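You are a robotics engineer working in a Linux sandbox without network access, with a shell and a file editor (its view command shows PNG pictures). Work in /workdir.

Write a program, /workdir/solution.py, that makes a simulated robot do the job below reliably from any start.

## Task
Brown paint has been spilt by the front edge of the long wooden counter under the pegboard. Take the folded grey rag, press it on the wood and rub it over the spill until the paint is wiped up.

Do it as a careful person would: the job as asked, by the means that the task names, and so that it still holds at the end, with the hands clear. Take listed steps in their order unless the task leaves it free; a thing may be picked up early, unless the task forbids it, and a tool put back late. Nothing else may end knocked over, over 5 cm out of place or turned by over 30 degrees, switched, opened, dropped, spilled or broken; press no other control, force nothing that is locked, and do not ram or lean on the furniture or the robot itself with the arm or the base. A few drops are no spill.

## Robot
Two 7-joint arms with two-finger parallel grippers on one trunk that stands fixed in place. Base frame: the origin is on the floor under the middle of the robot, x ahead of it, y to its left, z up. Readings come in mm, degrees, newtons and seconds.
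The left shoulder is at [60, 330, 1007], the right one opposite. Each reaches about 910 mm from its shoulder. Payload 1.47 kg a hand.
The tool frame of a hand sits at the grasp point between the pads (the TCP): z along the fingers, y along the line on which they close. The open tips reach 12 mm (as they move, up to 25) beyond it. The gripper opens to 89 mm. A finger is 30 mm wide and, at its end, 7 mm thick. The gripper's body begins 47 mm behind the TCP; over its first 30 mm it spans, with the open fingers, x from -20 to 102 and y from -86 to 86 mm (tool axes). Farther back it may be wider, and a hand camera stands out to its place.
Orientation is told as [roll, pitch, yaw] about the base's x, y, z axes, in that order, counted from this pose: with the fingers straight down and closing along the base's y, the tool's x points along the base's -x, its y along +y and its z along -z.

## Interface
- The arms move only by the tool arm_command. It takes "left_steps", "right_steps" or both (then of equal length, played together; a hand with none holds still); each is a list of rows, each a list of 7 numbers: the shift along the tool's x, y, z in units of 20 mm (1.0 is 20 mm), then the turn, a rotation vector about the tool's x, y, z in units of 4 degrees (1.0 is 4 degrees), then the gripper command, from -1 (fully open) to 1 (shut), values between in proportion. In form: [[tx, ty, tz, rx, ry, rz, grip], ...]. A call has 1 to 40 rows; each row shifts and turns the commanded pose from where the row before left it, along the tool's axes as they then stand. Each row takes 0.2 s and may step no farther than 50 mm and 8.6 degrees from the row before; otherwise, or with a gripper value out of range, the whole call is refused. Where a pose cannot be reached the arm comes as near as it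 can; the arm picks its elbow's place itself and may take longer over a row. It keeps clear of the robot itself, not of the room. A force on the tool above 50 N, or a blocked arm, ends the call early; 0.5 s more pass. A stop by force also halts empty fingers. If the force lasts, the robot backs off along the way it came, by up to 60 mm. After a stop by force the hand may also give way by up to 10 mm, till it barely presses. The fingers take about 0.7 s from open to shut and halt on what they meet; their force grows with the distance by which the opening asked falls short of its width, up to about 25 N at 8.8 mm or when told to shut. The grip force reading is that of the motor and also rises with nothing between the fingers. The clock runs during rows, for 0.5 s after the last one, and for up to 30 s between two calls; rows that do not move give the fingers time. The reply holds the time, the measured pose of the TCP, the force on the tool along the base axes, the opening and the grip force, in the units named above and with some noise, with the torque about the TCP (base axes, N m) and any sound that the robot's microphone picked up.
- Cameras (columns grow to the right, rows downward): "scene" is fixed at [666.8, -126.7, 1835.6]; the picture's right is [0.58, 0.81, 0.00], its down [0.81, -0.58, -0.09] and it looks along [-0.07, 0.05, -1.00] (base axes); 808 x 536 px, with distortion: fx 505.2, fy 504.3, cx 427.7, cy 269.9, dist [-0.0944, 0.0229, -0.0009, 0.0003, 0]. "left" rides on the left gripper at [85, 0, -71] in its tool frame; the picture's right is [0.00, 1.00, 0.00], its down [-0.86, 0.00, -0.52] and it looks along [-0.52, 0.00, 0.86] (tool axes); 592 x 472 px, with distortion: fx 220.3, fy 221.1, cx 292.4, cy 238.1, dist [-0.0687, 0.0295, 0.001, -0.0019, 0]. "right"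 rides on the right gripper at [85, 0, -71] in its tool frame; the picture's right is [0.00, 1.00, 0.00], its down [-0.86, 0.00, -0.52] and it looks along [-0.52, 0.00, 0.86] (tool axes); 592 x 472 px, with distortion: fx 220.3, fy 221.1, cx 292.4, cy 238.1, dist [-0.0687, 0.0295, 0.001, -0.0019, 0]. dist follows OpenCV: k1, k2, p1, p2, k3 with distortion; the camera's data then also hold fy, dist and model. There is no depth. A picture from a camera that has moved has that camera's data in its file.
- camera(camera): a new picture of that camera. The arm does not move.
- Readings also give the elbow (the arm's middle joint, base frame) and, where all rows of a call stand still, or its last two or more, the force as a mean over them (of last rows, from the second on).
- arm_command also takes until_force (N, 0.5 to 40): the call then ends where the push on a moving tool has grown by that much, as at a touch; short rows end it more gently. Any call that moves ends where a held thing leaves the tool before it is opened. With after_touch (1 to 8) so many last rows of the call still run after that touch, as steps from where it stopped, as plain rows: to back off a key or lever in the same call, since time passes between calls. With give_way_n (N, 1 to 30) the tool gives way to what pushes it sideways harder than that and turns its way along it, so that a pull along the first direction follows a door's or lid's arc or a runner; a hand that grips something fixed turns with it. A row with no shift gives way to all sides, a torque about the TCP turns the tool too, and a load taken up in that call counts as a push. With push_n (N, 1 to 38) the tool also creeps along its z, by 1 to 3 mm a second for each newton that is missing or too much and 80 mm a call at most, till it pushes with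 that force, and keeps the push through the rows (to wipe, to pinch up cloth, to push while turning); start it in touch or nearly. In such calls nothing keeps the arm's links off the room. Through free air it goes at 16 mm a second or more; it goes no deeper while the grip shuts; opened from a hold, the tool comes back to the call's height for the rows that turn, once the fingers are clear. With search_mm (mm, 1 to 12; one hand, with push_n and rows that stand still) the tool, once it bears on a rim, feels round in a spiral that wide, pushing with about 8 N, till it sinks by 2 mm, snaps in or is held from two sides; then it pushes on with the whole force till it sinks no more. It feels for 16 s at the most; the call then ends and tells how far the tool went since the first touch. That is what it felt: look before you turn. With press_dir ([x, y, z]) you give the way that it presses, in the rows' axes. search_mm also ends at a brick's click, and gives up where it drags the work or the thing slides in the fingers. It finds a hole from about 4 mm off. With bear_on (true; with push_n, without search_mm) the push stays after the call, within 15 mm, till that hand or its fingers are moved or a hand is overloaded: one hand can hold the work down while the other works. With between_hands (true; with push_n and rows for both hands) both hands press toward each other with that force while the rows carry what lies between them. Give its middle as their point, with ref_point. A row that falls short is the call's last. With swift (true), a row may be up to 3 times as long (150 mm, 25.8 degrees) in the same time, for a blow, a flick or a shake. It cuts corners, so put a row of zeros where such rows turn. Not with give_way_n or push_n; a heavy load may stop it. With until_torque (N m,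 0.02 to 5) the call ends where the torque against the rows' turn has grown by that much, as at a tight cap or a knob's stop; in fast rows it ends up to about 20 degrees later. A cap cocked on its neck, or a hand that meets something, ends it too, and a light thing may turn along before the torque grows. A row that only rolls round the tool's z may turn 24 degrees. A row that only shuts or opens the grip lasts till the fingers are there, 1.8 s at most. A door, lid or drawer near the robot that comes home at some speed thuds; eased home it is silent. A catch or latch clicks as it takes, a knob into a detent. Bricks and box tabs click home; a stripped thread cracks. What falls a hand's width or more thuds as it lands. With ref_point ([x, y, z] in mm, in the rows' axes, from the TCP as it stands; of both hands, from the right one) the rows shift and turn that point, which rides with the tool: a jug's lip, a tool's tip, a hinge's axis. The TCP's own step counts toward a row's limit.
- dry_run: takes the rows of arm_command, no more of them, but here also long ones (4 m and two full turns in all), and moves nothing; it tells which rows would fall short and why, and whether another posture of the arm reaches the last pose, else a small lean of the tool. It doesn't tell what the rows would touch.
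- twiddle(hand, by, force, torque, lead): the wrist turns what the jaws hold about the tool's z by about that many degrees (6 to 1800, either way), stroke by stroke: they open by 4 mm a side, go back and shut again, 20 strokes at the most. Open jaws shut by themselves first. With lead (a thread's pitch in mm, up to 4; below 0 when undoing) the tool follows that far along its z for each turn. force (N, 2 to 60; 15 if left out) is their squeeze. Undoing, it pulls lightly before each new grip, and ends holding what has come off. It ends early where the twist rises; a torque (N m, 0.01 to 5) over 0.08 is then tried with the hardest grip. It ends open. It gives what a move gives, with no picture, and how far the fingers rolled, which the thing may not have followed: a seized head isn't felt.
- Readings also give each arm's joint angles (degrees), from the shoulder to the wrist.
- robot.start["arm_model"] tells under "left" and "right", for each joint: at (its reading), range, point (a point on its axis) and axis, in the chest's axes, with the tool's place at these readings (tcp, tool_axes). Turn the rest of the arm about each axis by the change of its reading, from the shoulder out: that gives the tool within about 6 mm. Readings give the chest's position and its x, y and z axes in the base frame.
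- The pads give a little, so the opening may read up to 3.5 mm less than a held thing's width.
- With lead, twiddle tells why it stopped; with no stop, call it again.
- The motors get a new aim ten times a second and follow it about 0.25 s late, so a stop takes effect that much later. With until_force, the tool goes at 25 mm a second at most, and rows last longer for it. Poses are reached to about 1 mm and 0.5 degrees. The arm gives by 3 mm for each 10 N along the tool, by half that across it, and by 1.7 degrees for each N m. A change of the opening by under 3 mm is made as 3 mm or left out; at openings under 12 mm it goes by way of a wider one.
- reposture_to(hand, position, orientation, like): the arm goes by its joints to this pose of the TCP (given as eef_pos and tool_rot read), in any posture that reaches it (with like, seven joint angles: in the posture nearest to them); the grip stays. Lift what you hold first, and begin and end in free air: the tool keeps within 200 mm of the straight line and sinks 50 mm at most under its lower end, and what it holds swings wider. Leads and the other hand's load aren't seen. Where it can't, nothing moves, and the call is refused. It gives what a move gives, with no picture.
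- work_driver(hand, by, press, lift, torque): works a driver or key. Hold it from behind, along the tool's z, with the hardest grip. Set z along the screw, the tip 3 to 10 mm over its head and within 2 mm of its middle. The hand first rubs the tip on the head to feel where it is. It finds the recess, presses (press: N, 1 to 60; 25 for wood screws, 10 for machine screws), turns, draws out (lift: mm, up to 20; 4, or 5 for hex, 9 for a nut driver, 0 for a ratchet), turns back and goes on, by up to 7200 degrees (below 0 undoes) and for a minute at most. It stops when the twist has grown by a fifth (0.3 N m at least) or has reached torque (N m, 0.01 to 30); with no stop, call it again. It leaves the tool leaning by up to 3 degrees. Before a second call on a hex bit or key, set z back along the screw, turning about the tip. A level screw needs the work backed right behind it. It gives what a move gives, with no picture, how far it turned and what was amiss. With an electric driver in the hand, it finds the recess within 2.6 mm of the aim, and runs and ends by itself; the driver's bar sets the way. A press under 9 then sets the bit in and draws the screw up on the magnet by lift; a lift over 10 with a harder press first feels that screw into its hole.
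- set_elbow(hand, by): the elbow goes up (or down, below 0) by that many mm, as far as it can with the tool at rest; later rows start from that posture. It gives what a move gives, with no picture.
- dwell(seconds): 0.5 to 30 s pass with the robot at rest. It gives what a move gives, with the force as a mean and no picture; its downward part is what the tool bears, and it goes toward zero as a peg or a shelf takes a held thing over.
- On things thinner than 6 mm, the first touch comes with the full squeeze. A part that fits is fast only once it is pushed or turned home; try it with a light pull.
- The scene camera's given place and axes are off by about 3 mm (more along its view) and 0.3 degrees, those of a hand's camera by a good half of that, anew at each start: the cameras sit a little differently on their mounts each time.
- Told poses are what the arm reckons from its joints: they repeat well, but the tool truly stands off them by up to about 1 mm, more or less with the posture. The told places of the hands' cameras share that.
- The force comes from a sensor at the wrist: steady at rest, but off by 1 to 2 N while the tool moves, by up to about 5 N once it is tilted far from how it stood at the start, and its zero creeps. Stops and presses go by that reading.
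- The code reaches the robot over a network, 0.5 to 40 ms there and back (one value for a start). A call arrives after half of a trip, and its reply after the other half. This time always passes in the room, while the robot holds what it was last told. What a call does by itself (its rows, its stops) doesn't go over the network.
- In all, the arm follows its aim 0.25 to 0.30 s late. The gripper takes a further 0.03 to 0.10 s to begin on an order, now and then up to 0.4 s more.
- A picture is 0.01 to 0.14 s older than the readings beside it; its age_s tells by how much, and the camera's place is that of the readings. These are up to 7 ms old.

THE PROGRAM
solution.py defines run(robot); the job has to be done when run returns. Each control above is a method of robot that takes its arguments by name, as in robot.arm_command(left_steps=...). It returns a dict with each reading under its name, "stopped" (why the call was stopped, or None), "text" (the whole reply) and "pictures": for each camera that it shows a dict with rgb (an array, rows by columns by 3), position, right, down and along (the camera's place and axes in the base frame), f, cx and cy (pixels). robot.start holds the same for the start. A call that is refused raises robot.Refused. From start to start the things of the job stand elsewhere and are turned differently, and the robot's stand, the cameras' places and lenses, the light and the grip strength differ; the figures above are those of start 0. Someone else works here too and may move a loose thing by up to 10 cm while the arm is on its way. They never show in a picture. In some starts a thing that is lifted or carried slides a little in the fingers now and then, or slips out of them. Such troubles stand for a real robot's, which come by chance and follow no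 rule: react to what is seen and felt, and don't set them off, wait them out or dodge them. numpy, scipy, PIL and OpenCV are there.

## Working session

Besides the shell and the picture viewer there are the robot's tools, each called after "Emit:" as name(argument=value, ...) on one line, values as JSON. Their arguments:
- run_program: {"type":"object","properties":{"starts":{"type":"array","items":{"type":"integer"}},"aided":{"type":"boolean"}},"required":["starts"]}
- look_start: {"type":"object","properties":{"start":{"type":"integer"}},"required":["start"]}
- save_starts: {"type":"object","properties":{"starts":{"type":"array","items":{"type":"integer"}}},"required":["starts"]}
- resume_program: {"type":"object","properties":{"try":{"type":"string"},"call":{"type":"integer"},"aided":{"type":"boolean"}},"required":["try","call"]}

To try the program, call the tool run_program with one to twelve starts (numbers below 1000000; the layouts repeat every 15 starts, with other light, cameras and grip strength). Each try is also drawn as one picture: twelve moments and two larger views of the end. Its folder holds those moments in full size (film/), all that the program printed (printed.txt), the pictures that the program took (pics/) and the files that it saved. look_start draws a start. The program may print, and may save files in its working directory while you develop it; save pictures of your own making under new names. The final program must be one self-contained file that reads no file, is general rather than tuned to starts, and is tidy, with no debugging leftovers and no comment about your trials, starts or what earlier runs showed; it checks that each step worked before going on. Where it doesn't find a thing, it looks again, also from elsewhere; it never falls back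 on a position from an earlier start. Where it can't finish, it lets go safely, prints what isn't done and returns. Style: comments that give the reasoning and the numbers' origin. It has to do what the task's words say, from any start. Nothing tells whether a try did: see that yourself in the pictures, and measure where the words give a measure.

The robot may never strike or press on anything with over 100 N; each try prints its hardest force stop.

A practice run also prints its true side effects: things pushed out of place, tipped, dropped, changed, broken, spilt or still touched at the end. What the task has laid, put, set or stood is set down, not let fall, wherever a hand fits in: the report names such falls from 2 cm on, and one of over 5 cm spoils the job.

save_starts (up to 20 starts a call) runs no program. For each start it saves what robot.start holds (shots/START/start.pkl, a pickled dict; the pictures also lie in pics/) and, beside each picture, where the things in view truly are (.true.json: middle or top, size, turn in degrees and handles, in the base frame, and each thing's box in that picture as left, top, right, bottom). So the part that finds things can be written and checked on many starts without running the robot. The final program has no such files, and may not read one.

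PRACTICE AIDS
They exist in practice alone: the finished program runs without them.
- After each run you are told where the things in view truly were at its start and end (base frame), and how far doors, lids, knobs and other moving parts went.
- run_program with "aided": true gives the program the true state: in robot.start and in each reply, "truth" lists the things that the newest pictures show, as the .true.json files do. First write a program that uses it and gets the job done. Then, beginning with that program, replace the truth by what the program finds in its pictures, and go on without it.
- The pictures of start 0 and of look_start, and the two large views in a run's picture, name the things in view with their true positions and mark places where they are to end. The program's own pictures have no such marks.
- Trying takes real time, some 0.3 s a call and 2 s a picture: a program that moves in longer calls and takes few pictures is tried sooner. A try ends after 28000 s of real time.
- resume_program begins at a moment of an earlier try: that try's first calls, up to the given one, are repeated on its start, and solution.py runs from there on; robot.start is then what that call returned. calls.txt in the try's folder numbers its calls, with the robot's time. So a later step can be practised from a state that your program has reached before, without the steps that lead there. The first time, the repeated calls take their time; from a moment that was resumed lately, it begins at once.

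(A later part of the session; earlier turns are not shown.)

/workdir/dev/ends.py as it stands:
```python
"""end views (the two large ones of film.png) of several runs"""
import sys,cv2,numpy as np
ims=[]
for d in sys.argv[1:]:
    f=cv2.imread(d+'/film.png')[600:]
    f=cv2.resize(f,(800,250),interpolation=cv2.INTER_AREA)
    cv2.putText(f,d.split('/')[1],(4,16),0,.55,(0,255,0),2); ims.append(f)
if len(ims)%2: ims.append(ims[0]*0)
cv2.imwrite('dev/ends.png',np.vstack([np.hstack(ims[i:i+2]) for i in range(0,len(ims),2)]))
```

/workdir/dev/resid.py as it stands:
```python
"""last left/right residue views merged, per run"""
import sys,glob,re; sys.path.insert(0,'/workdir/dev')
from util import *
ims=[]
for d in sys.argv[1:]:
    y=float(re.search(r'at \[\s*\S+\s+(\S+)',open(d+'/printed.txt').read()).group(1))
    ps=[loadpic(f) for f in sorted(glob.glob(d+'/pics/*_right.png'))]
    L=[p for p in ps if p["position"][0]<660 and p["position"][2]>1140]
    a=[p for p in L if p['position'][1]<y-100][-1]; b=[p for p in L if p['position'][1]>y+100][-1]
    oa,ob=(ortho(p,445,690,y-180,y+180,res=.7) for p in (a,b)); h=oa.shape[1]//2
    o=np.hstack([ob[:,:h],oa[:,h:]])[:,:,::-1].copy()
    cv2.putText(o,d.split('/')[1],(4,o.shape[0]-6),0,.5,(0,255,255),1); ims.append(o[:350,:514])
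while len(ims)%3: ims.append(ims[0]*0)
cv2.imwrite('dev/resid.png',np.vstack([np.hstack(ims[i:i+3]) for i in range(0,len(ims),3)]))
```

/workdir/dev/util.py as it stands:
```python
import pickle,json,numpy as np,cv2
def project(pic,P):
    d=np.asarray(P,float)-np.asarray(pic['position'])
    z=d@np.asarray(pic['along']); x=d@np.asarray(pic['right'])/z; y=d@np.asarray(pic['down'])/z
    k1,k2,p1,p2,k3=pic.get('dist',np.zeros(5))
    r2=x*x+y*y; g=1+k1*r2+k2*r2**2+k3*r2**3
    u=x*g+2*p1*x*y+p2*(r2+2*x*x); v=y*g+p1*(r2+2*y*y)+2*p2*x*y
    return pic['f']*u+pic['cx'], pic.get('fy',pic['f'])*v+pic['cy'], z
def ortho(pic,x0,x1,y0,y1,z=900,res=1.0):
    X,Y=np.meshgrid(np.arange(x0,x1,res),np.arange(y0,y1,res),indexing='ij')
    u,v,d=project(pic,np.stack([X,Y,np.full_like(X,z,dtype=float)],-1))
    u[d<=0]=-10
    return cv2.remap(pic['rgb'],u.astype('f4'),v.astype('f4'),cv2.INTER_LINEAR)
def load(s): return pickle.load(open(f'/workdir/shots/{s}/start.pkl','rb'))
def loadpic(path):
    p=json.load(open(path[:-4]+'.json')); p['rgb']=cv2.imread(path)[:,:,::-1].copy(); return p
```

View /workdir/dev/resid.png

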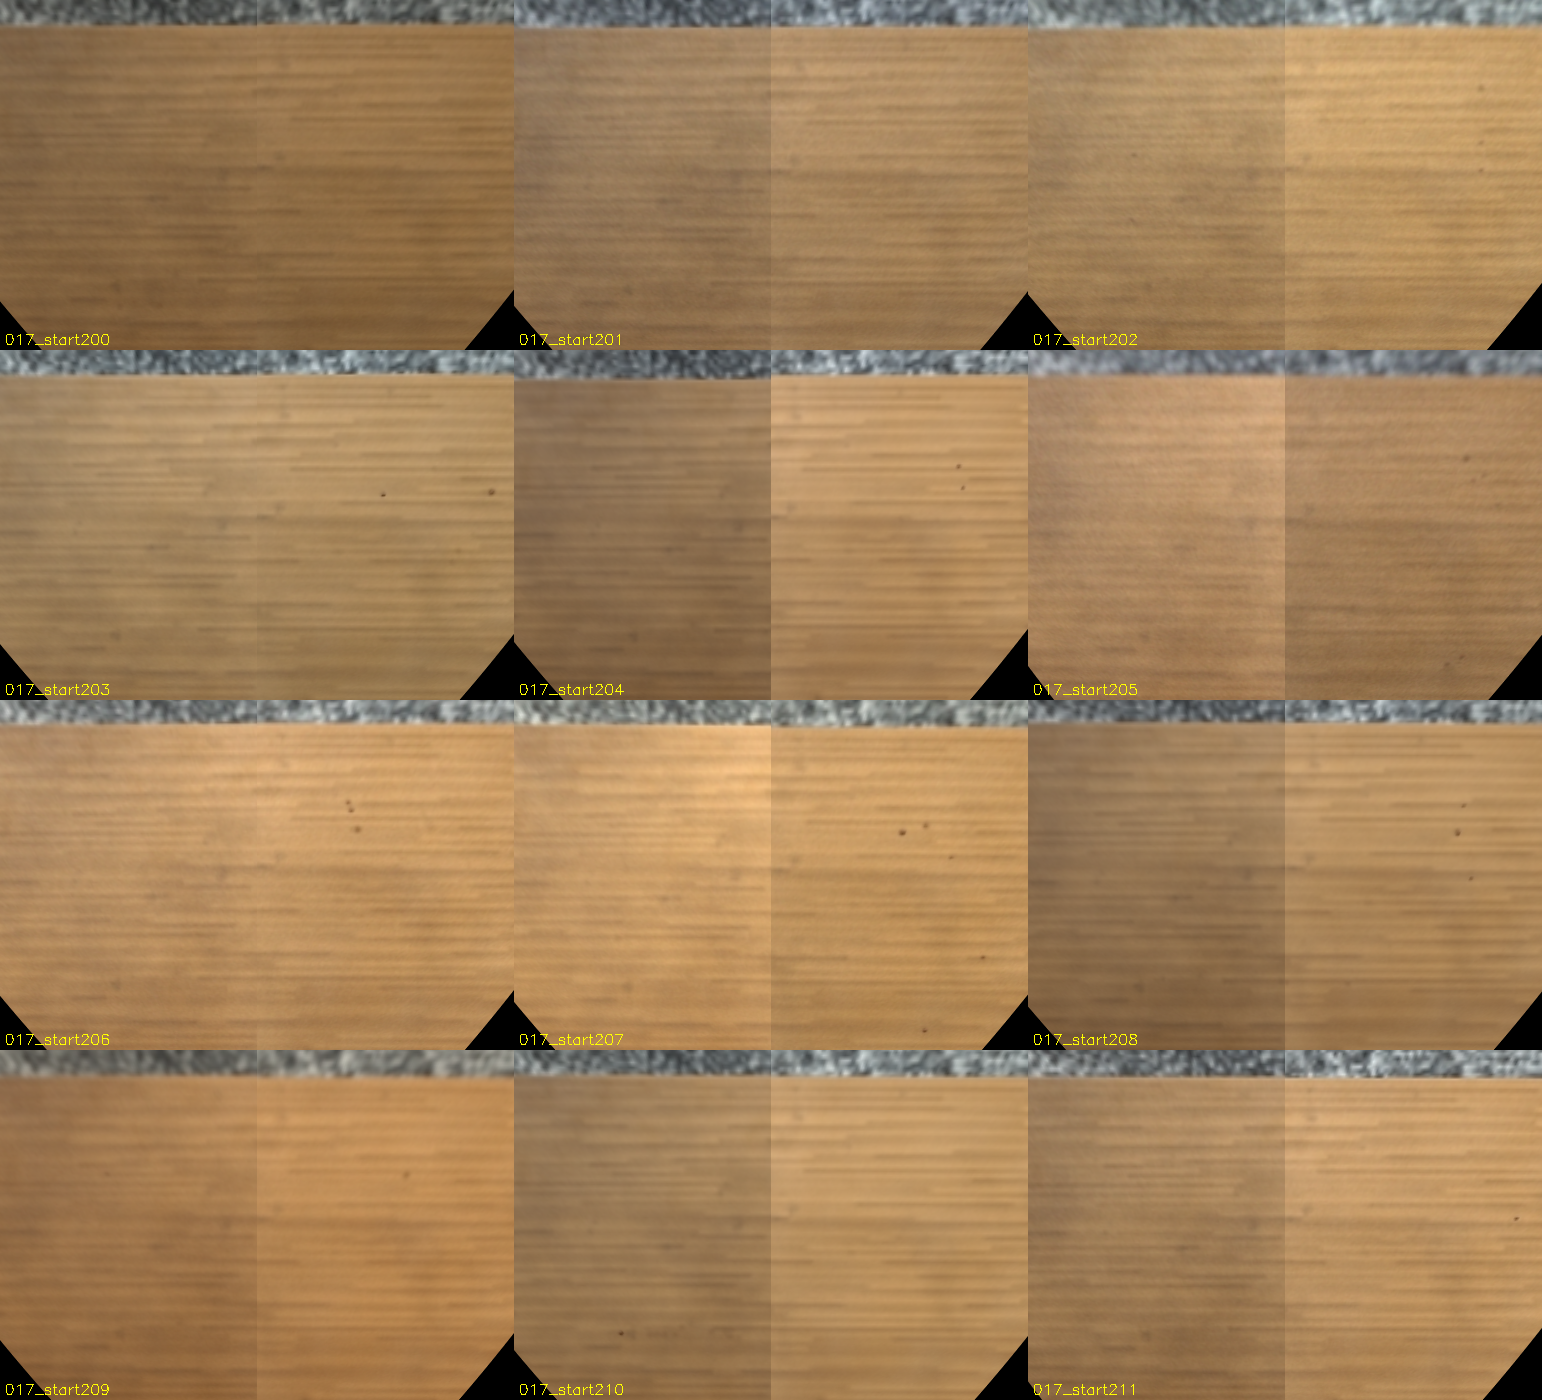

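View /workdir/dev/ends.png

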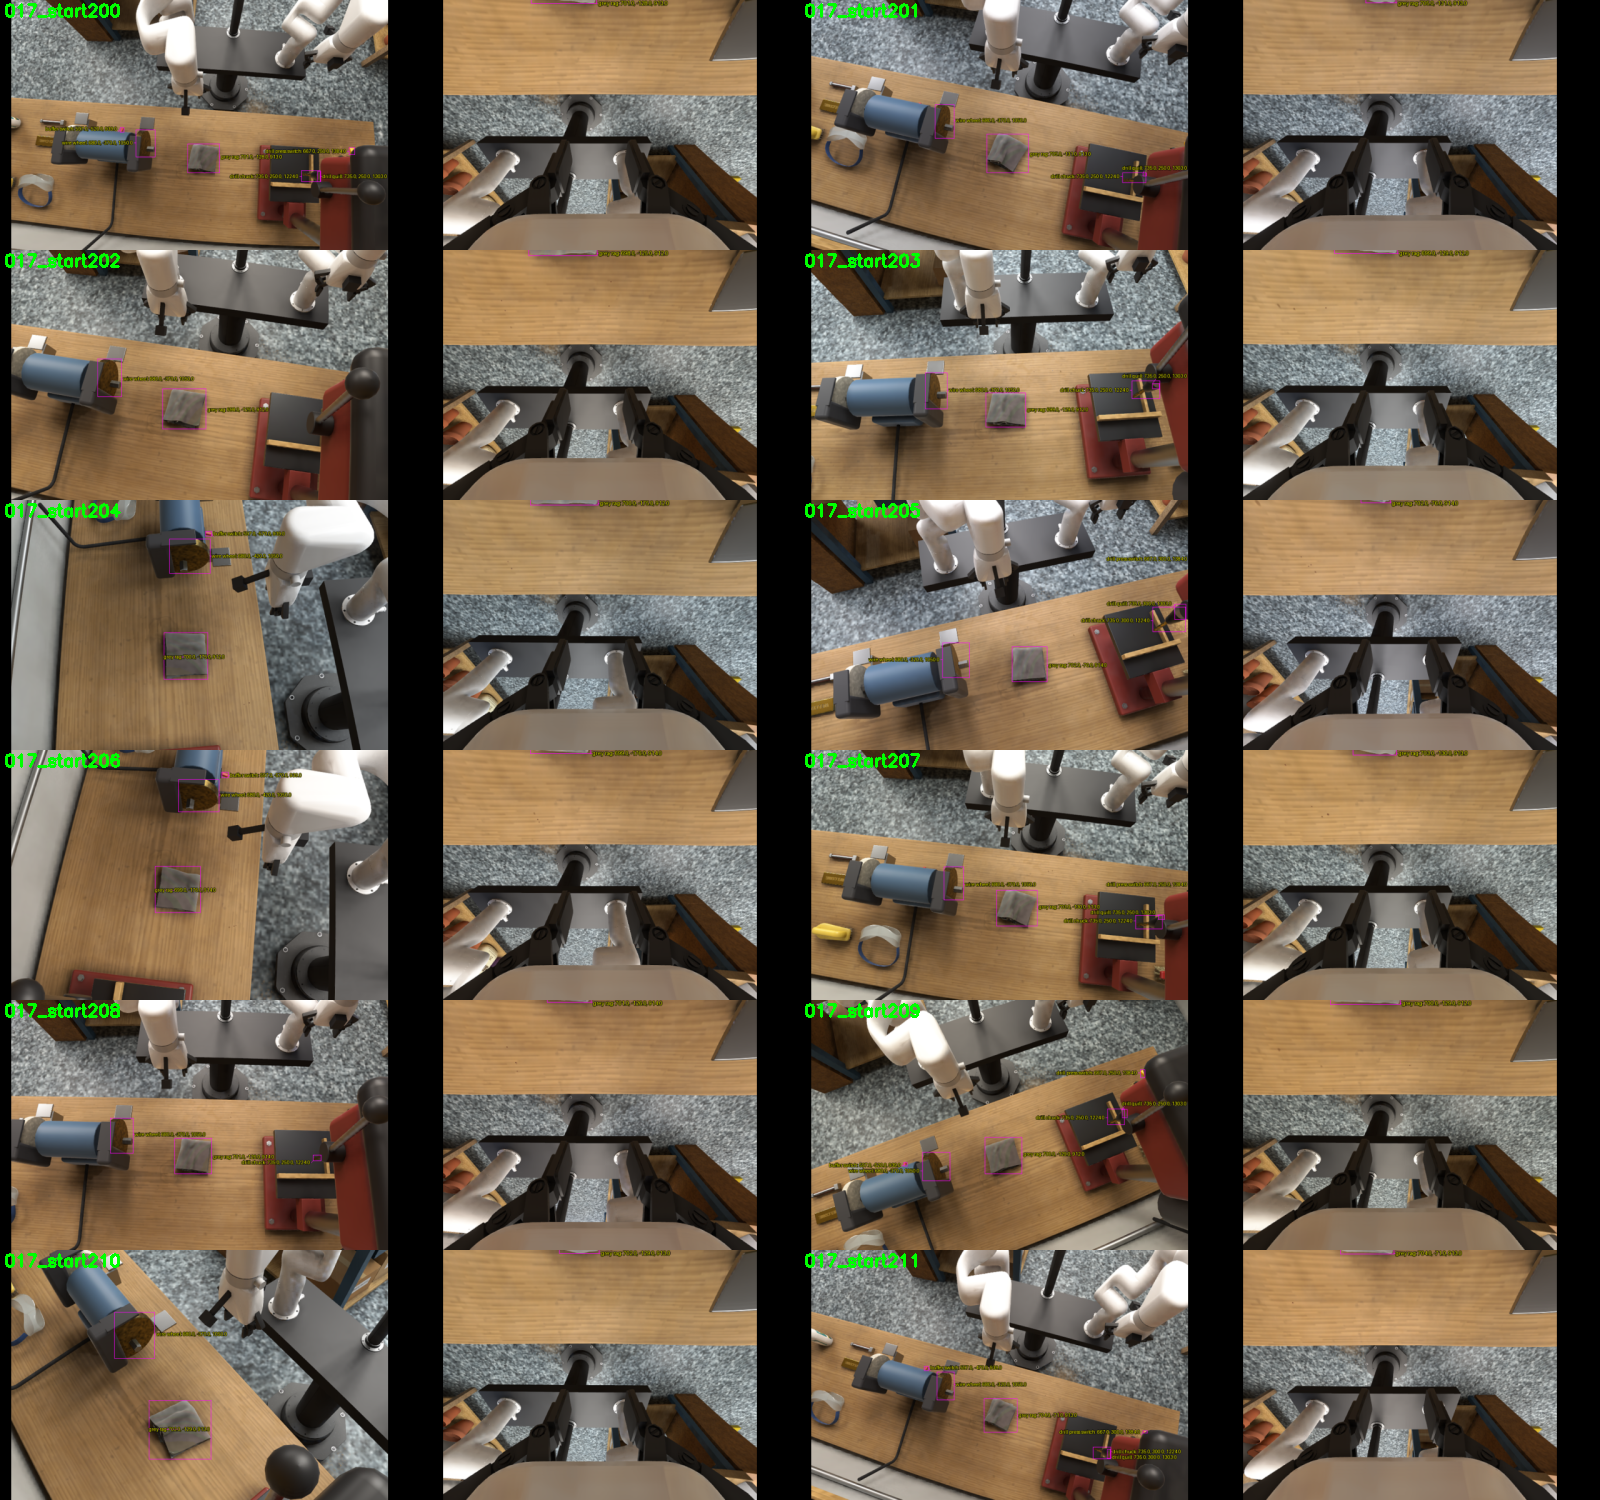

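Emit:
run_program(starts=[212,213,214,1501,30010,45003,123456,271828,500009,654322,777777,999999])

```text
start 212: the program ran to its end; ended at 125 s after 57 calls; force stops 0; side effects: none; picture: runs/018_start212/film.png
truly, at the start (base frame, mm): grey rag middle [901.0, -141.0, 906.0], its own corners [[962.0, -19.0, 903.0], [958.0, -20.0, 909.0], [955.0, -260.0, 909.0], [959.0, -260.0, 903.0]], 53% lying open; wire wheel middle [680.0, -370.0, 1050.0], turned to 0.0 degrees (shut 0.0, open 360.0); buffer switch middle [597.0, -520.0, 939.0], turned to -0.0 degrees (shut 0.0, open 50.0); drill chuck middle [735.0, 250.0, 1224.0], turned to 0.0 degrees (shut 0.0, open 360.0); drill press switch middle [667.0, 250.0, 1384.0], turned to -0.0 degrees (shut 0.0, open 50.0); drill quill middle [735.0, 250.0, 1303.0], slid to -0.0 (shut 0.0, open 66.0)
truly, at the end (base frame, mm): grey rag middle [700.0, -123.0, 913.0], its own corners [[762.0, -60.0, 907.0], [757.0, -61.0, 913.0], [759.0, -90.0, 903.0], [754.0, -68.0, 903.0]], 26% lying open; wire wheel middle [680.0, -370.0, 1050.0], turned to 0.0 degrees (shut 0.0, open 360.0); drill press switch middle [667.0, 250.0, 1384.0], turned to -0.0 degrees (shut 0.0, open 50.0); drill chuck middle [735.0, 250.0, 1224.0], turned to 0.0 degrees (shut 0.0, open 360.0); buffer switch middle [597.0, -520.0, 939.0], turned to -0.0 degrees (shut 0.0, open 50.0); drill quill middle [735.0, 250.0, 1303.0], slid to -0.0 (shut 0.0, open 66.0)
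truly, parts that move: wire wheel turns from 0 (shut) to 360 (open) degrees: 0 at the start, 0 to 0 on the way, 0 at the end; buffer switch turns from 0 (shut) to 50 (open) degrees: -0 at the start, -0 to -0 on the way, -0 at the end; drill chuck turns from 0 (shut) to 360 (open) degrees: 0 at the start, 0 to 0 on the way, 0 at the end; drill press switch turns from 0 (shut) to 50 (open) degrees: -0 at the start, -0 to -0 on the way, -0 at the end; drill quill slides from 0 (shut) to 66 (open) mm: -0 at the start, -0 to -0 on the way, -0 at the end; sandpaper drawer slides from 0 (shut) to 340 (open) mm: -0 at the start, -0 to -0 on the way, -0 at the end; buffing drawer slides from 0 (shut) to 340 (open) mm: 0 at the start, 0 to 0 on the way, 0 at the end; drill feed lever turns from 0 (shut) to 120 (open) degrees: -0 at the start, -0 to -0 on the way, -0 at the end
Spill of 4246 mm2 at [ 570. -100.  898.], 63 mm from the edge.
After pass 1, 36 mm2 of paint show.
After pass 2, 1 mm2 of paint show.
The paint is wiped up and the rag lies on the counter.

start 213: the program ran to its end; ended at 149 s after 68 calls; force stops 0; side effects: none; picture: runs/018_start213/film.png
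truly, at the start (base frame, mm): grey rag middle [901.0, -190.0, 906.0], its own corners [[962.0, -68.0, 903.0], [958.0, -69.0, 909.0], [955.0, -310.0, 909.0], [960.0, -309.0, 903.0]], 53% lying open; wire wheel middle [680.0, -420.0, 1050.0], turned to 0.0 degrees (shut 0.0, open 360.0)
truly, at the end (base frame, mm): grey rag middle [701.0, -182.0, 912.0], its own corners [[762.0, -118.0, 911.0], [764.0, -127.0, 919.0], [765.0, -171.0, 903.0], [761.0, -129.0, 903.0]], 30% lying open; wire wheel middle [680.0, -420.0, 1050.0], turned to 0.0 degrees (shut 0.0, open 360.0)
truly, parts that move: wire wheel turns from 0 (shut) to 360 (open) degrees: 0 at the start, 0 to 0 on the way, 0 at the end; buffer switch turns from 0 (shut) to 50 (open) degrees: -0 at the start, -0 to -0 on the way, -0 at the end; sandpaper drawer slides from 0 (shut) to 340 (open) mm: -0 at the start, -0 to -0 on the way, -0 at the end; drill feed lever turns from 0 (shut) to 120 (open) degrees: -0 at the start, -0 to -0 on the way, -0 at the end; buffing drawer slides from 0 (shut) to 340 (open) mm: 0 at the start, 0 to 0 on the way, 0 at the end
Spill of 4232 mm2 at [ 573. -148.  902.], 62 mm from the edge.
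After pass 1, 118 mm2 of paint show.
After pass 2, 17 mm2 of paint show.
After pass 3, 0 mm2 of paint show.
The paint is wiped up and the rag lies on the counter.

start 214: the program ran to its end; ended at 144 s after 68 calls; force stops 0; side effects: none; picture: runs/018_start214/film.png
truly, at the start (base frame, mm): grey rag middle [901.0, -141.0, 906.0], its own corners [[962.0, -19.0, 903.0], [958.0, -20.0, 909.0], [955.0, -260.0, 909.0], [959.0, -260.0, 903.0]], 53% lying open; wire wheel middle [680.0, -370.0, 1050.0], turned to 0.0 degrees (shut 0.0, open 360.0); buffer switch middle [597.0, -520.0, 939.0], turned to -0.0 degrees (shut 0.0, open 50.0); drill chuck middle [735.0, 250.0, 1224.0], turned to 0.0 degrees (shut 0.0, open 360.0); drill quill middle [735.0, 250.0, 1303.0], slid to -0.0 (shut 0.0, open 66.0)
truly, at the end (base frame, mm): grey rag middle [705.0, -128.0, 913.0], its own corners [[771.0, -72.0, 908.0], [771.0, -77.0, 914.0], [770.0, -117.0, 903.0], [768.0, -79.0, 903.0]], 28% lying open; wire wheel middle [680.0, -370.0, 1050.0], turned to 0.0 degrees (shut 0.0, open 360.0); drill chuck middle [735.0, 250.0, 1224.0], turned to 0.0 degrees (shut 0.0, open 360.0); buffer switch middle [597.0, -520.0, 939.0], turned to -0.0 degrees (shut 0.0, open 50.0); drill quill middle [735.0, 250.0, 1303.0], slid to -0.0 (shut 0.0, open 66.0)
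truly, parts that move: wire wheel turns from 0 (shut) to 360 (open) degrees: 0 at the start, 0 to 0 on the way, 0 at the end; buffer switch turns from 0 (shut) to 50 (open) degrees: -0 at the start, -0 to -0 on the way, -0 at the end; drill chuck turns from 0 (shut) to 360 (open) degrees: 0 at the start, 0 to 0 on the way, 0 at the end; drill quill slides from 0 (shut) to 66 (open) mm: -0 at the start, -0 to -0 on the way, -0 at the end; sandpaper drawer slides from 0 (shut) to 340 (open) mm: -0 at the start, -0 to -0 on the way, -0 at the end; buffing drawer slides from 0 (shut) to 340 (open) mm: 0 at the start, 0 to 0 on the way, 0 at the end; drill feed lever turns from 0 (shut) to 120 (open) degrees: -0 at the start, -0 to -0 on the way, -0 at the end
Spill of 4230 mm2 at [573. -99. 905.], 62 mm from the edge.
After pass 1, 90 mm2 of paint show.
After pass 2, 30 mm2 of paint show.
After pass 3, 11 mm2 of paint show.
The paint is wiped up and the rag lies on the counter.

start 1501: the program ran to its end; ended at 125 s after 57 calls; force stops 0; side effects: none; picture: runs/018_start1501/film.png
truly, at the start (base frame, mm): grey rag middle [901.0, -91.0, 906.0], its own corners [[962.0, 31.0, 903.0], [958.0, 30.0, 909.0], [955.0, -210.0, 909.0], [959.0, -210.0, 903.0]], 53% lying open; wire wheel middle [680.0, -320.0, 1050.0], turned to 0.0 degrees (shut 0.0, open 360.0); drill chuck middle [735.0, 300.0, 1224.0], turned to 0.0 degrees (shut 0.0, open 360.0); drill quill middle [735.0, 300.0, 1303.0], slid to -0.0 (shut 0.0, open 66.0)
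truly, at the end (base frame, mm): grey rag middle [703.0, -82.0, 913.0], its own corners [[773.0, -28.0, 908.0], [769.0, -29.0, 915.0], [771.0, -68.0, 903.0], [770.0, -43.0, 903.0]], 28% lying open; wire wheel middle [680.0, -320.0, 1050.0], turned to 0.0 degrees (shut 0.0, open 360.0); drill chuck middle [735.0, 300.0, 1224.0], turned to 0.0 degrees (shut 0.0, open 360.0); drill quill middle [735.0, 300.0, 1303.0], slid to -0.0 (shut 0.0, open 66.0)
truly, parts that move: wire wheel turns from 0 (shut) to 360 (open) degrees: 0 at the start, 0 to 0 on the way, 0 at the end; drill chuck turns from 0 (shut) to 360 (open) degrees: 0 at the start, 0 to 0 on the way, 0 at the end; drill quill slides from 0 (shut) to 66 (open) mm: -0 at the start, -0 to -0 on the way, -0 at the end; buffer switch turns from 0 (shut) to 50 (open) degrees: -0 at the start, -0 to -0 on the way, -0 at the end; sandpaper drawer slides from 0 (shut) to 340 (open) mm: -0 at the start, -0 to -0 on the way, -0 at the end; buffing drawer slides from 0 (shut) to 340 (open) mm: 0 at the start, 0 to 0 on the way, 0 at the end; drill feed lever turns from 0 (shut) to 120 (open) degrees: -0 at the start, -0 to -0 on the way, -0 at the end
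Spill of 4245 mm2 at [570. -52. 899.], 63 mm from the edge.
After pass 1, 117 mm2 of paint show.
After pass 2, 2 mm2 of paint show.
The paint is wiped up and the rag lies on the counter.

start 30010: the program ran to its end; ended at 127 s after 57 calls; force stops 0; side effects: none; picture: runs/018_start30010/film.png
truly, at the start (base frame, mm): grey rag middle [901.0, -91.0, 906.0], its own corners [[962.0, 31.0, 903.0], [958.0, 30.0, 909.0], [955.0, -210.0, 909.0], [959.0, -210.0, 903.0]], 53% lying open; wire wheel middle [680.0, -320.0, 1050.0], turned to 0.0 degrees (shut 0.0, open 360.0); buffer switch middle [597.0, -470.0, 939.0], turned to -0.0 degrees (shut 0.0, open 50.0)
truly, at the end (base frame, mm): grey rag middle [699.0, -78.0, 912.0], its own corners [[761.0, -21.0, 907.0], [757.0, -18.0, 912.0], [767.0, -67.0, 903.0], [768.0, -33.0, 903.0]], 29% lying open; wire wheel middle [680.0, -320.0, 1050.0], turned to 0.0 degrees (shut 0.0, open 360.0); buffer switch middle [597.0, -470.0, 939.0], turned to -0.0 degrees (shut 0.0, open 50.0)
truly, parts that move: wire wheel turns from 0 (shut) to 360 (open) degrees: 0 at the start, 0 to 0 on the way, 0 at the end; buffer switch turns from 0 (shut) to 50 (open) degrees: -0 at the start, -0 to -0 on the way, -0 at the end; buffing drawer slides from 0 (shut) to 340 (open) mm: 0 at the start, 0 to 0 on the way, 0 at the end; sandpaper drawer slides from 0 (shut) to 340 (open) mm: -0 at the start, -0 to -0 on the way, -0 at the end
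Spill of 4220 mm2 at [574. -47. 904.], 64 mm from the edge.
After pass 1, 201 mm2 of paint show.
After pass 2, 13 mm2 of paint show.
The paint is wiped up and the rag lies on the counter.

start 45003: the program ran to its end; ended at 122 s after 57 calls; force stops 0; side effects: none; picture: runs/018_start45003/film.png
truly, at the start (base frame, mm): grey rag middle [901.0, -191.0, 906.0], its own corners [[962.0, -69.0, 903.0], [957.0, -70.0, 909.0], [955.0, -310.0, 909.0], [959.0, -310.0, 903.0]], 53% lying open; wire wheel middle [680.0, -420.0, 1050.0], turned to 0.0 degrees (shut 0.0, open 360.0); buffer switch middle [597.0, -570.0, 939.0], turned to -0.0 degrees (shut 0.0, open 50.0); drill chuck middle [735.0, 200.0, 1224.0], turned to 0.0 degrees (shut 0.0, open 360.0); drill press switch middle [667.0, 200.0, 1384.0], turned to -0.0 degrees (shut 0.0, open 50.0); drill quill middle [735.0, 200.0, 1303.0], slid to -0.0 (shut 0.0, open 66.0)
truly, at the end (base frame, mm): grey rag middle [701.0, -176.0, 912.0], its own corners [[761.0, -114.0, 904.0], [759.0, -114.0, 910.0], [765.0, -152.0, 903.0], [765.0, -129.0, 903.0]], 27% lying open; wire wheel middle [680.0, -420.0, 1050.0], turned to 0.0 degrees (shut 0.0, open 360.0); drill press switch middle [667.0, 200.0, 1384.0], turned to -0.0 degrees (shut 0.0, open 50.0); drill chuck middle [735.0, 200.0, 1224.0], turned to 0.0 degrees (shut 0.0, open 360.0); drill quill middle [735.0, 200.0, 1303.0], slid to -0.0 (shut 0.0, open 66.0)
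truly, parts that move: wire wheel turns from 0 (shut) to 360 (open) degrees: 0 at the start, 0 to 0 on the way, 0 at the end; buffer switch turns from 0 (shut) to 50 (open) degrees: -0 at the start, -0 to -0 on the way, -0 at the end; drill chuck turns from 0 (shut) to 360 (open) degrees: 0 at the start, 0 to 0 on the way, 0 at the end; drill press switch turns from 0 (shut) to 50 (open) degrees: -0 at the start, -0 to -0 on the way, -0 at the end; drill quill slides from 0 (shut) to 66 (open) mm: -0 at the start, -0 to -0 on the way, -0 at the end; sandpaper drawer slides from 0 (shut) to 340 (open) mm: -0 at the start, -0 to -0 on the way, -0 at the end; buffing drawer slides from 0 (shut) to 340 (open) mm: 0 at the start, 0 to 0 on the way, 0 at the end; drill feed lever turns from 0 (shut) to 120 (open) degrees: -0 at the start, -0 to -0 on the way, -0 at the end
Spill of 4260 mm2 at [ 574. -152.  899.], 62 mm from the edge.
After pass 1, 134 mm2 of paint show.
After pass 2, 0 mm2 of paint show.
The paint is wiped up and the rag lies on the counter.

start 123456: the program ran to its end; ended at 128 s after 57 calls; force stops 0; side effects: none; picture: runs/018_start123456/film.png
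truly, at the start (base frame, mm): grey rag middle [901.0, -141.0, 906.0], its own corners [[962.0, -19.0, 903.0], [958.0, -20.0, 909.0], [955.0, -260.0, 909.0], [959.0, -260.0, 903.0]], 53% lying open; drill chuck middle [735.0, 250.0, 1224.0], turned to 0.0 degrees (shut 0.0, open 360.0); wire wheel middle [680.0, -370.0, 1050.0], turned to 0.0 degrees (shut 0.0, open 360.0)
truly, at the end (base frame, mm): grey rag middle [700.0, -129.0, 912.0], its own corners [[754.0, -58.0, 907.0], [757.0, -65.0, 913.0], [766.0, -113.0, 903.0], [762.0, -76.0, 903.0]], 29% lying open; wire wheel middle [680.0, -370.0, 1050.0], turned to 0.0 degrees (shut 0.0, open 360.0); drill chuck middle [735.0, 250.0, 1224.0], turned to 0.0 degrees (shut 0.0, open 360.0)
truly, parts that move: drill chuck turns from 0 (shut) to 360 (open) degrees: 0 at the start, 0 to 0 on the way, 0 at the end; wire wheel turns from 0 (shut) to 360 (open) degrees: 0 at the start, 0 to 0 on the way, 0 at the end; buffer switch turns from 0 (shut) to 50 (open) degrees: -0 at the start, -0 to -0 on the way, -0 at the end; sandpaper drawer slides from 0 (shut) to 340 (open) mm: -0 at the start, -0 to -0 on the way, -0 at the end; buffing drawer slides from 0 (shut) to 340 (open) mm: 0 at the start, 0 to 0 on the way, 0 at the end; drill feed lever turns from 0 (shut) to 120 (open) degrees: -0 at the start, -0 to -0 on the way, -0 at the end
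Spill of 4201 mm2 at [573. -97. 903.], 63 mm from the edge.
After pass 1, 178 mm2 of paint show.
After pass 2, 1 mm2 of paint show.
The paint is wiped up and the rag lies on the counter.

start 271828: the program ran to its end; ended at 124 s after 57 calls; force stops 0; side effects: none; picture: runs/018_start271828/film.png
truly, at the start (base frame, mm): grey rag middle [901.0, -141.0, 906.0], its own corners [[962.0, -19.0, 903.0], [958.0, -20.0, 909.0], [955.0, -260.0, 909.0], [959.0, -260.0, 903.0]], 53% lying open; wire wheel middle [680.0, -370.0, 1050.0], turned to 0.0 degrees (shut 0.0, open 360.0); drill chuck middle [735.0, 250.0, 1224.0], turned to 0.0 degrees (shut 0.0, open 360.0)
truly, at the end (base frame, mm): grey rag middle [699.0, -124.0, 912.0], its own corners [[759.0, -62.0, 908.0], [757.0, -66.0, 914.0], [762.0, -102.0, 903.0], [757.0, -65.0, 903.0]], 27% lying open; wire wheel middle [680.0, -370.0, 1050.0], turned to 0.0 degrees (shut 0.0, open 360.0); drill chuck middle [735.0, 250.0, 1224.0], turned to 0.0 degrees (shut 0.0, open 360.0)
truly, parts that move: wire wheel turns from 0 (shut) to 360 (open) degrees: 0 at the start, 0 to 0 on the way, 0 at the end; drill chuck turns from 0 (shut) to 360 (open) degrees: 0 at the start, 0 to 0 on the way, 0 at the end; buffer switch turns from 0 (shut) to 50 (open) degrees: -0 at the start, -0 to -0 on the way, -0 at the end; sandpaper drawer slides from 0 (shut) to 340 (open) mm: -0 at the start, -0 to -0 on the way, -0 at the end; buffing drawer slides from 0 (shut) to 340 (open) mm: 0 at the start, 0 to 0 on the way, 0 at the end; drill feed lever turns from 0 (shut) to 120 (open) degrees: -0 at the start, -0 to -0 on the way, -0 at the end
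Spill of 4233 mm2 at [570. -98. 897.], 63 mm from the edge.
After pass 1, 203 mm2 of paint show.
After pass 2, 0 mm2 of paint show.
The paint is wiped up and the rag lies on the counter.

start 500009: the program ran to its end; ended at 121 s after 57 calls; force stops 0; side effects: none; picture: runs/018_start500009/film.png
truly, at the start (base frame, mm): grey rag middle [901.0, -141.0, 906.0], its own corners [[962.0, -19.0, 903.0], [958.0, -20.0, 909.0], [955.0, -260.0, 909.0], [959.0, -260.0, 903.0]], 53% lying open; wire wheel middle [680.0, -370.0, 1050.0], turned to 0.0 degrees (shut 0.0, open 360.0); buffer switch middle [597.0, -520.0, 939.0], turned to -0.0 degrees (shut 0.0, open 50.0); drill chuck middle [735.0, 250.0, 1224.0], turned to 0.0 degrees (shut 0.0, open 360.0); drill press switch middle [667.0, 250.0, 1384.0], turned to -0.0 degrees (shut 0.0, open 50.0); drill quill middle [735.0, 250.0, 1303.0], slid to -0.0 (shut 0.0, open 66.0)
truly, at the end (base frame, mm): grey rag middle [700.0, -126.0, 912.0], its own corners [[761.0, -64.0, 907.0], [761.0, -67.0, 914.0], [766.0, -109.0, 903.0], [761.0, -74.0, 903.0]], 29% lying open; wire wheel middle [680.0, -370.0, 1050.0], turned to 0.0 degrees (shut 0.0, open 360.0); drill press switch middle [667.0, 250.0, 1384.0], turned to -0.0 degrees (shut 0.0, open 50.0); drill chuck middle [735.0, 250.0, 1224.0], turned to 0.0 degrees (shut 0.0, open 360.0); buffer switch middle [597.0, -520.0, 939.0], turned to -0.0 degrees (shut 0.0, open 50.0); drill quill middle [735.0, 250.0, 1303.0], slid to -0.0 (shut 0.0, open 66.0)
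truly, parts that move: wire wheel turns from 0 (shut) to 360 (open) degrees: 0 at the start, 0 to 0 on the way, 0 at the end; buffer switch turns from 0 (shut) to 50 (open) degrees: -0 at the start, -0 to -0 on the way, -0 at the end; drill chuck turns from 0 (shut) to 360 (open) degrees: 0 at the start, 0 to 0 on the way, 0 at the end; drill press switch turns from 0 (shut) to 50 (open) degrees: -0 at the start, -0 to -0 on the way, -0 at the end; drill quill slides from 0 (shut) to 66 (open) mm: -0 at the start, -0 to -0 on the way, -0 at the end; sandpaper drawer slides from 0 (shut) to 340 (open) mm: -0 at the start, -0 to -0 on the way, -0 at the end; drill feed lever turns from 0 (shut) to 120 (open) degrees: -0 at the start, -0 to -0 on the way, -0 at the end; buffing drawer slides from 0 (shut) to 340 (open) mm: 0 at the start, 0 to 0 on the way, 0 at the end
Spill of 4260 mm2 at [572. -99. 900.], 63 mm from the edge.
After pass 1, 58 mm2 of paint show.
After pass 2, 0 mm2 of paint show.
The paint is wiped up and the rag lies on the counter.

start 654322: the program ran to its end; ended at 125 s after 57 calls; force stops 0; side effects: none; picture: runs/018_start654322/film.png
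truly, at the start (base frame, mm): grey rag middle [901.0, -141.0, 906.0], its own corners [[962.0, -19.0, 903.0], [958.0, -20.0, 909.0], [955.0, -260.0, 909.0], [959.0, -260.0, 903.0]], 53% lying open; wire wheel middle [680.0, -370.0, 1050.0], turned to 0.0 degrees (shut 0.0, open 360.0); drill chuck middle [735.0, 250.0, 1224.0], turned to 0.0 degrees (shut 0.0, open 360.0); drill press switch middle [667.0, 250.0, 1384.0], turned to -0.0 degrees (shut 0.0, open 50.0)
truly, at the end (base frame, mm): grey rag middle [700.0, -136.0, 912.0], its own corners [[766.0, -78.0, 905.0], [752.0, -70.0, 909.0], [766.0, -113.0, 903.0], [765.0, -94.0, 903.0]], 28% lying open; wire wheel middle [680.0, -370.0, 1050.0], turned to 0.0 degrees (shut 0.0, open 360.0); drill press switch middle [667.0, 250.0, 1384.0], turned to -0.0 degrees (shut 0.0, open 50.0); drill chuck middle [735.0, 250.0, 1224.0], turned to 0.0 degrees (shut 0.0, open 360.0)
truly, parts that move: wire wheel turns from 0 (shut) to 360 (open) degrees: 0 at the start, 0 to 0 on the way, 0 at the end; drill chuck turns from 0 (shut) to 360 (open) degrees: 0 at the start, 0 to 0 on the way, 0 at the end; drill press switch turns from 0 (shut) to 50 (open) degrees: -0 at the start, -0 to -0 on the way, -0 at the end; buffer switch turns from 0 (shut) to 50 (open) degrees: -0 at the start, -0 to -0 on the way, -0 at the end; sandpaper drawer slides from 0 (shut) to 340 (open) mm: -0 at the start, -0 to -0 on the way, -0 at the end; drill feed lever turns from 0 (shut) to 120 (open) degrees: -0 at the start, -0 to -0 on the way, -0 at the end; buffing drawer slides from 0 (shut) to 340 (open) mm: 0 at the start, 0 to 0 on the way, 0 at the end
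Spill of 4241 mm2 at [ 571. -100.  903.], 63 mm from the edge.
After pass 1, 77 mm2 of paint show.
After pass 2, 0 mm2 of paint show.
The paint is wiped up and the rag lies on the counter.

start 777777: the program ran to its end; ended at 126 s after 57 calls; force stops 0; side effects: none; picture: runs/018_start777777/film.png
truly, at the start (base frame, mm): grey rag middle [901.0, -141.0, 906.0], its own corners [[962.0, -19.0, 903.0], [958.0, -20.0, 909.0], [955.0, -260.0, 909.0], [959.0, -260.0, 903.0]], 53% lying open; wire wheel middle [680.0, -370.0, 1050.0], turned to 0.0 degrees (shut 0.0, open 360.0); buffer switch middle [597.0, -520.0, 939.0], turned to -0.0 degrees (shut 0.0, open 50.0)
truly, at the end (base frame, mm): grey rag middle [705.0, -132.0, 912.0], its own corners [[773.0, -76.0, 903.0], [768.0, -71.0, 908.0], [771.0, -117.0, 903.0], [773.0, -96.0, 903.0]], 29% lying open; wire wheel middle [680.0, -370.0, 1050.0], turned to 0.0 degrees (shut 0.0, open 360.0); buffer switch middle [597.0, -520.0, 939.0], turned to -0.0 degrees (shut 0.0, open 50.0)
truly, parts that move: wire wheel turns from 0 (shut) to 360 (open) degrees: 0 at the start, 0 to 0 on the way, 0 at the end; buffer switch turns from 0 (shut) to 50 (open) degrees: -0 at the start, -0 to -0 on the way, -0 at the end; sandpaper drawer slides from 0 (shut) to 340 (open) mm: -0 at the start, -0 to -0 on the way, -0 at the end; buffing drawer slides from 0 (shut) to 340 (open) mm: 0 at the start, 0 to 0 on the way, 0 at the end; drill feed lever turns from 0 (shut) to 120 (open) degrees: -0 at the start, -0 to -0 on the way, -0 at the end
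Spill of 4334 mm2 at [573. -99. 901.], 64 mm from the edge.
After pass 1, 198 mm2 of paint show.
After pass 2, 0 mm2 of paint show.
The paint is wiped up and the rag lies on the counter.

start 999999: the program ran to its end; ended at 126 s after 57 calls; force stops 0; side effects: none; picture: runs/018_start999999/film.png
truly, at the start (base frame, mm): grey rag middle [901.0, -191.0, 906.0], its own corners [[962.0, -69.0, 903.0], [957.0, -70.0, 909.0], [955.0, -310.0, 909.0], [959.0, -310.0, 903.0]], 53% lying open; wire wheel middle [680.0, -420.0, 1050.0], turned to 0.0 degrees (shut 0.0, open 360.0); buffer switch middle [597.0, -570.0, 939.0], turned to -0.0 degrees (shut 0.0, open 50.0)
truly, at the end (base frame, mm): grey rag middle [702.0, -183.0, 912.0], its own corners [[767.0, -117.0, 908.0], [765.0, -123.0, 917.0], [761.0, -167.0, 903.0], [758.0, -133.0, 903.0]], 29% lying open; wire wheel middle [680.0, -420.0, 1050.0], turned to 0.0 degrees (shut 0.0, open 360.0); buffer switch middle [597.0, -570.0, 939.0], turned to -0.0 degrees (shut 0.0, open 50.0)
truly, parts that move: wire wheel turns from 0 (shut) to 360 (open) degrees: 0 at the start, 0 to 0 on the way, 0 at the end; buffer switch turns from 0 (shut) to 50 (open) degrees: -0 at the start, -0 to -0 on the way, -0 at the end; sandpaper drawer slides from 0 (shut) to 340 (open) mm: -0 at the start, -0 to -0 on the way, -0 at the end; buffing drawer slides from 0 (shut) to 340 (open) mm: 0 at the start, 0 to 0 on the way, 0 at the end
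Spill of 4232 mm2 at [ 570. -150.  900.], 63 mm from the edge.
After pass 1, 28 mm2 of paint show.
After pass 2, 0 mm2 of paint show.
The paint is wiped up and the rag lies on the counter.
```

```bash
cd /workdir; python dev/resid.py runs/018_*; python dev/ends.py runs/018_*; md5sum solution.py dev/core_v5.py; grep -n -i "truth\|harness\|_spy\|pickle\|imwrite\|trial\|earlier" solution.py
```

```text
780dcfdf997e8681878382aad032c5ba  solution.py
780dcfdf997e8681878382aad032c5ba  dev/core_v5.py
```

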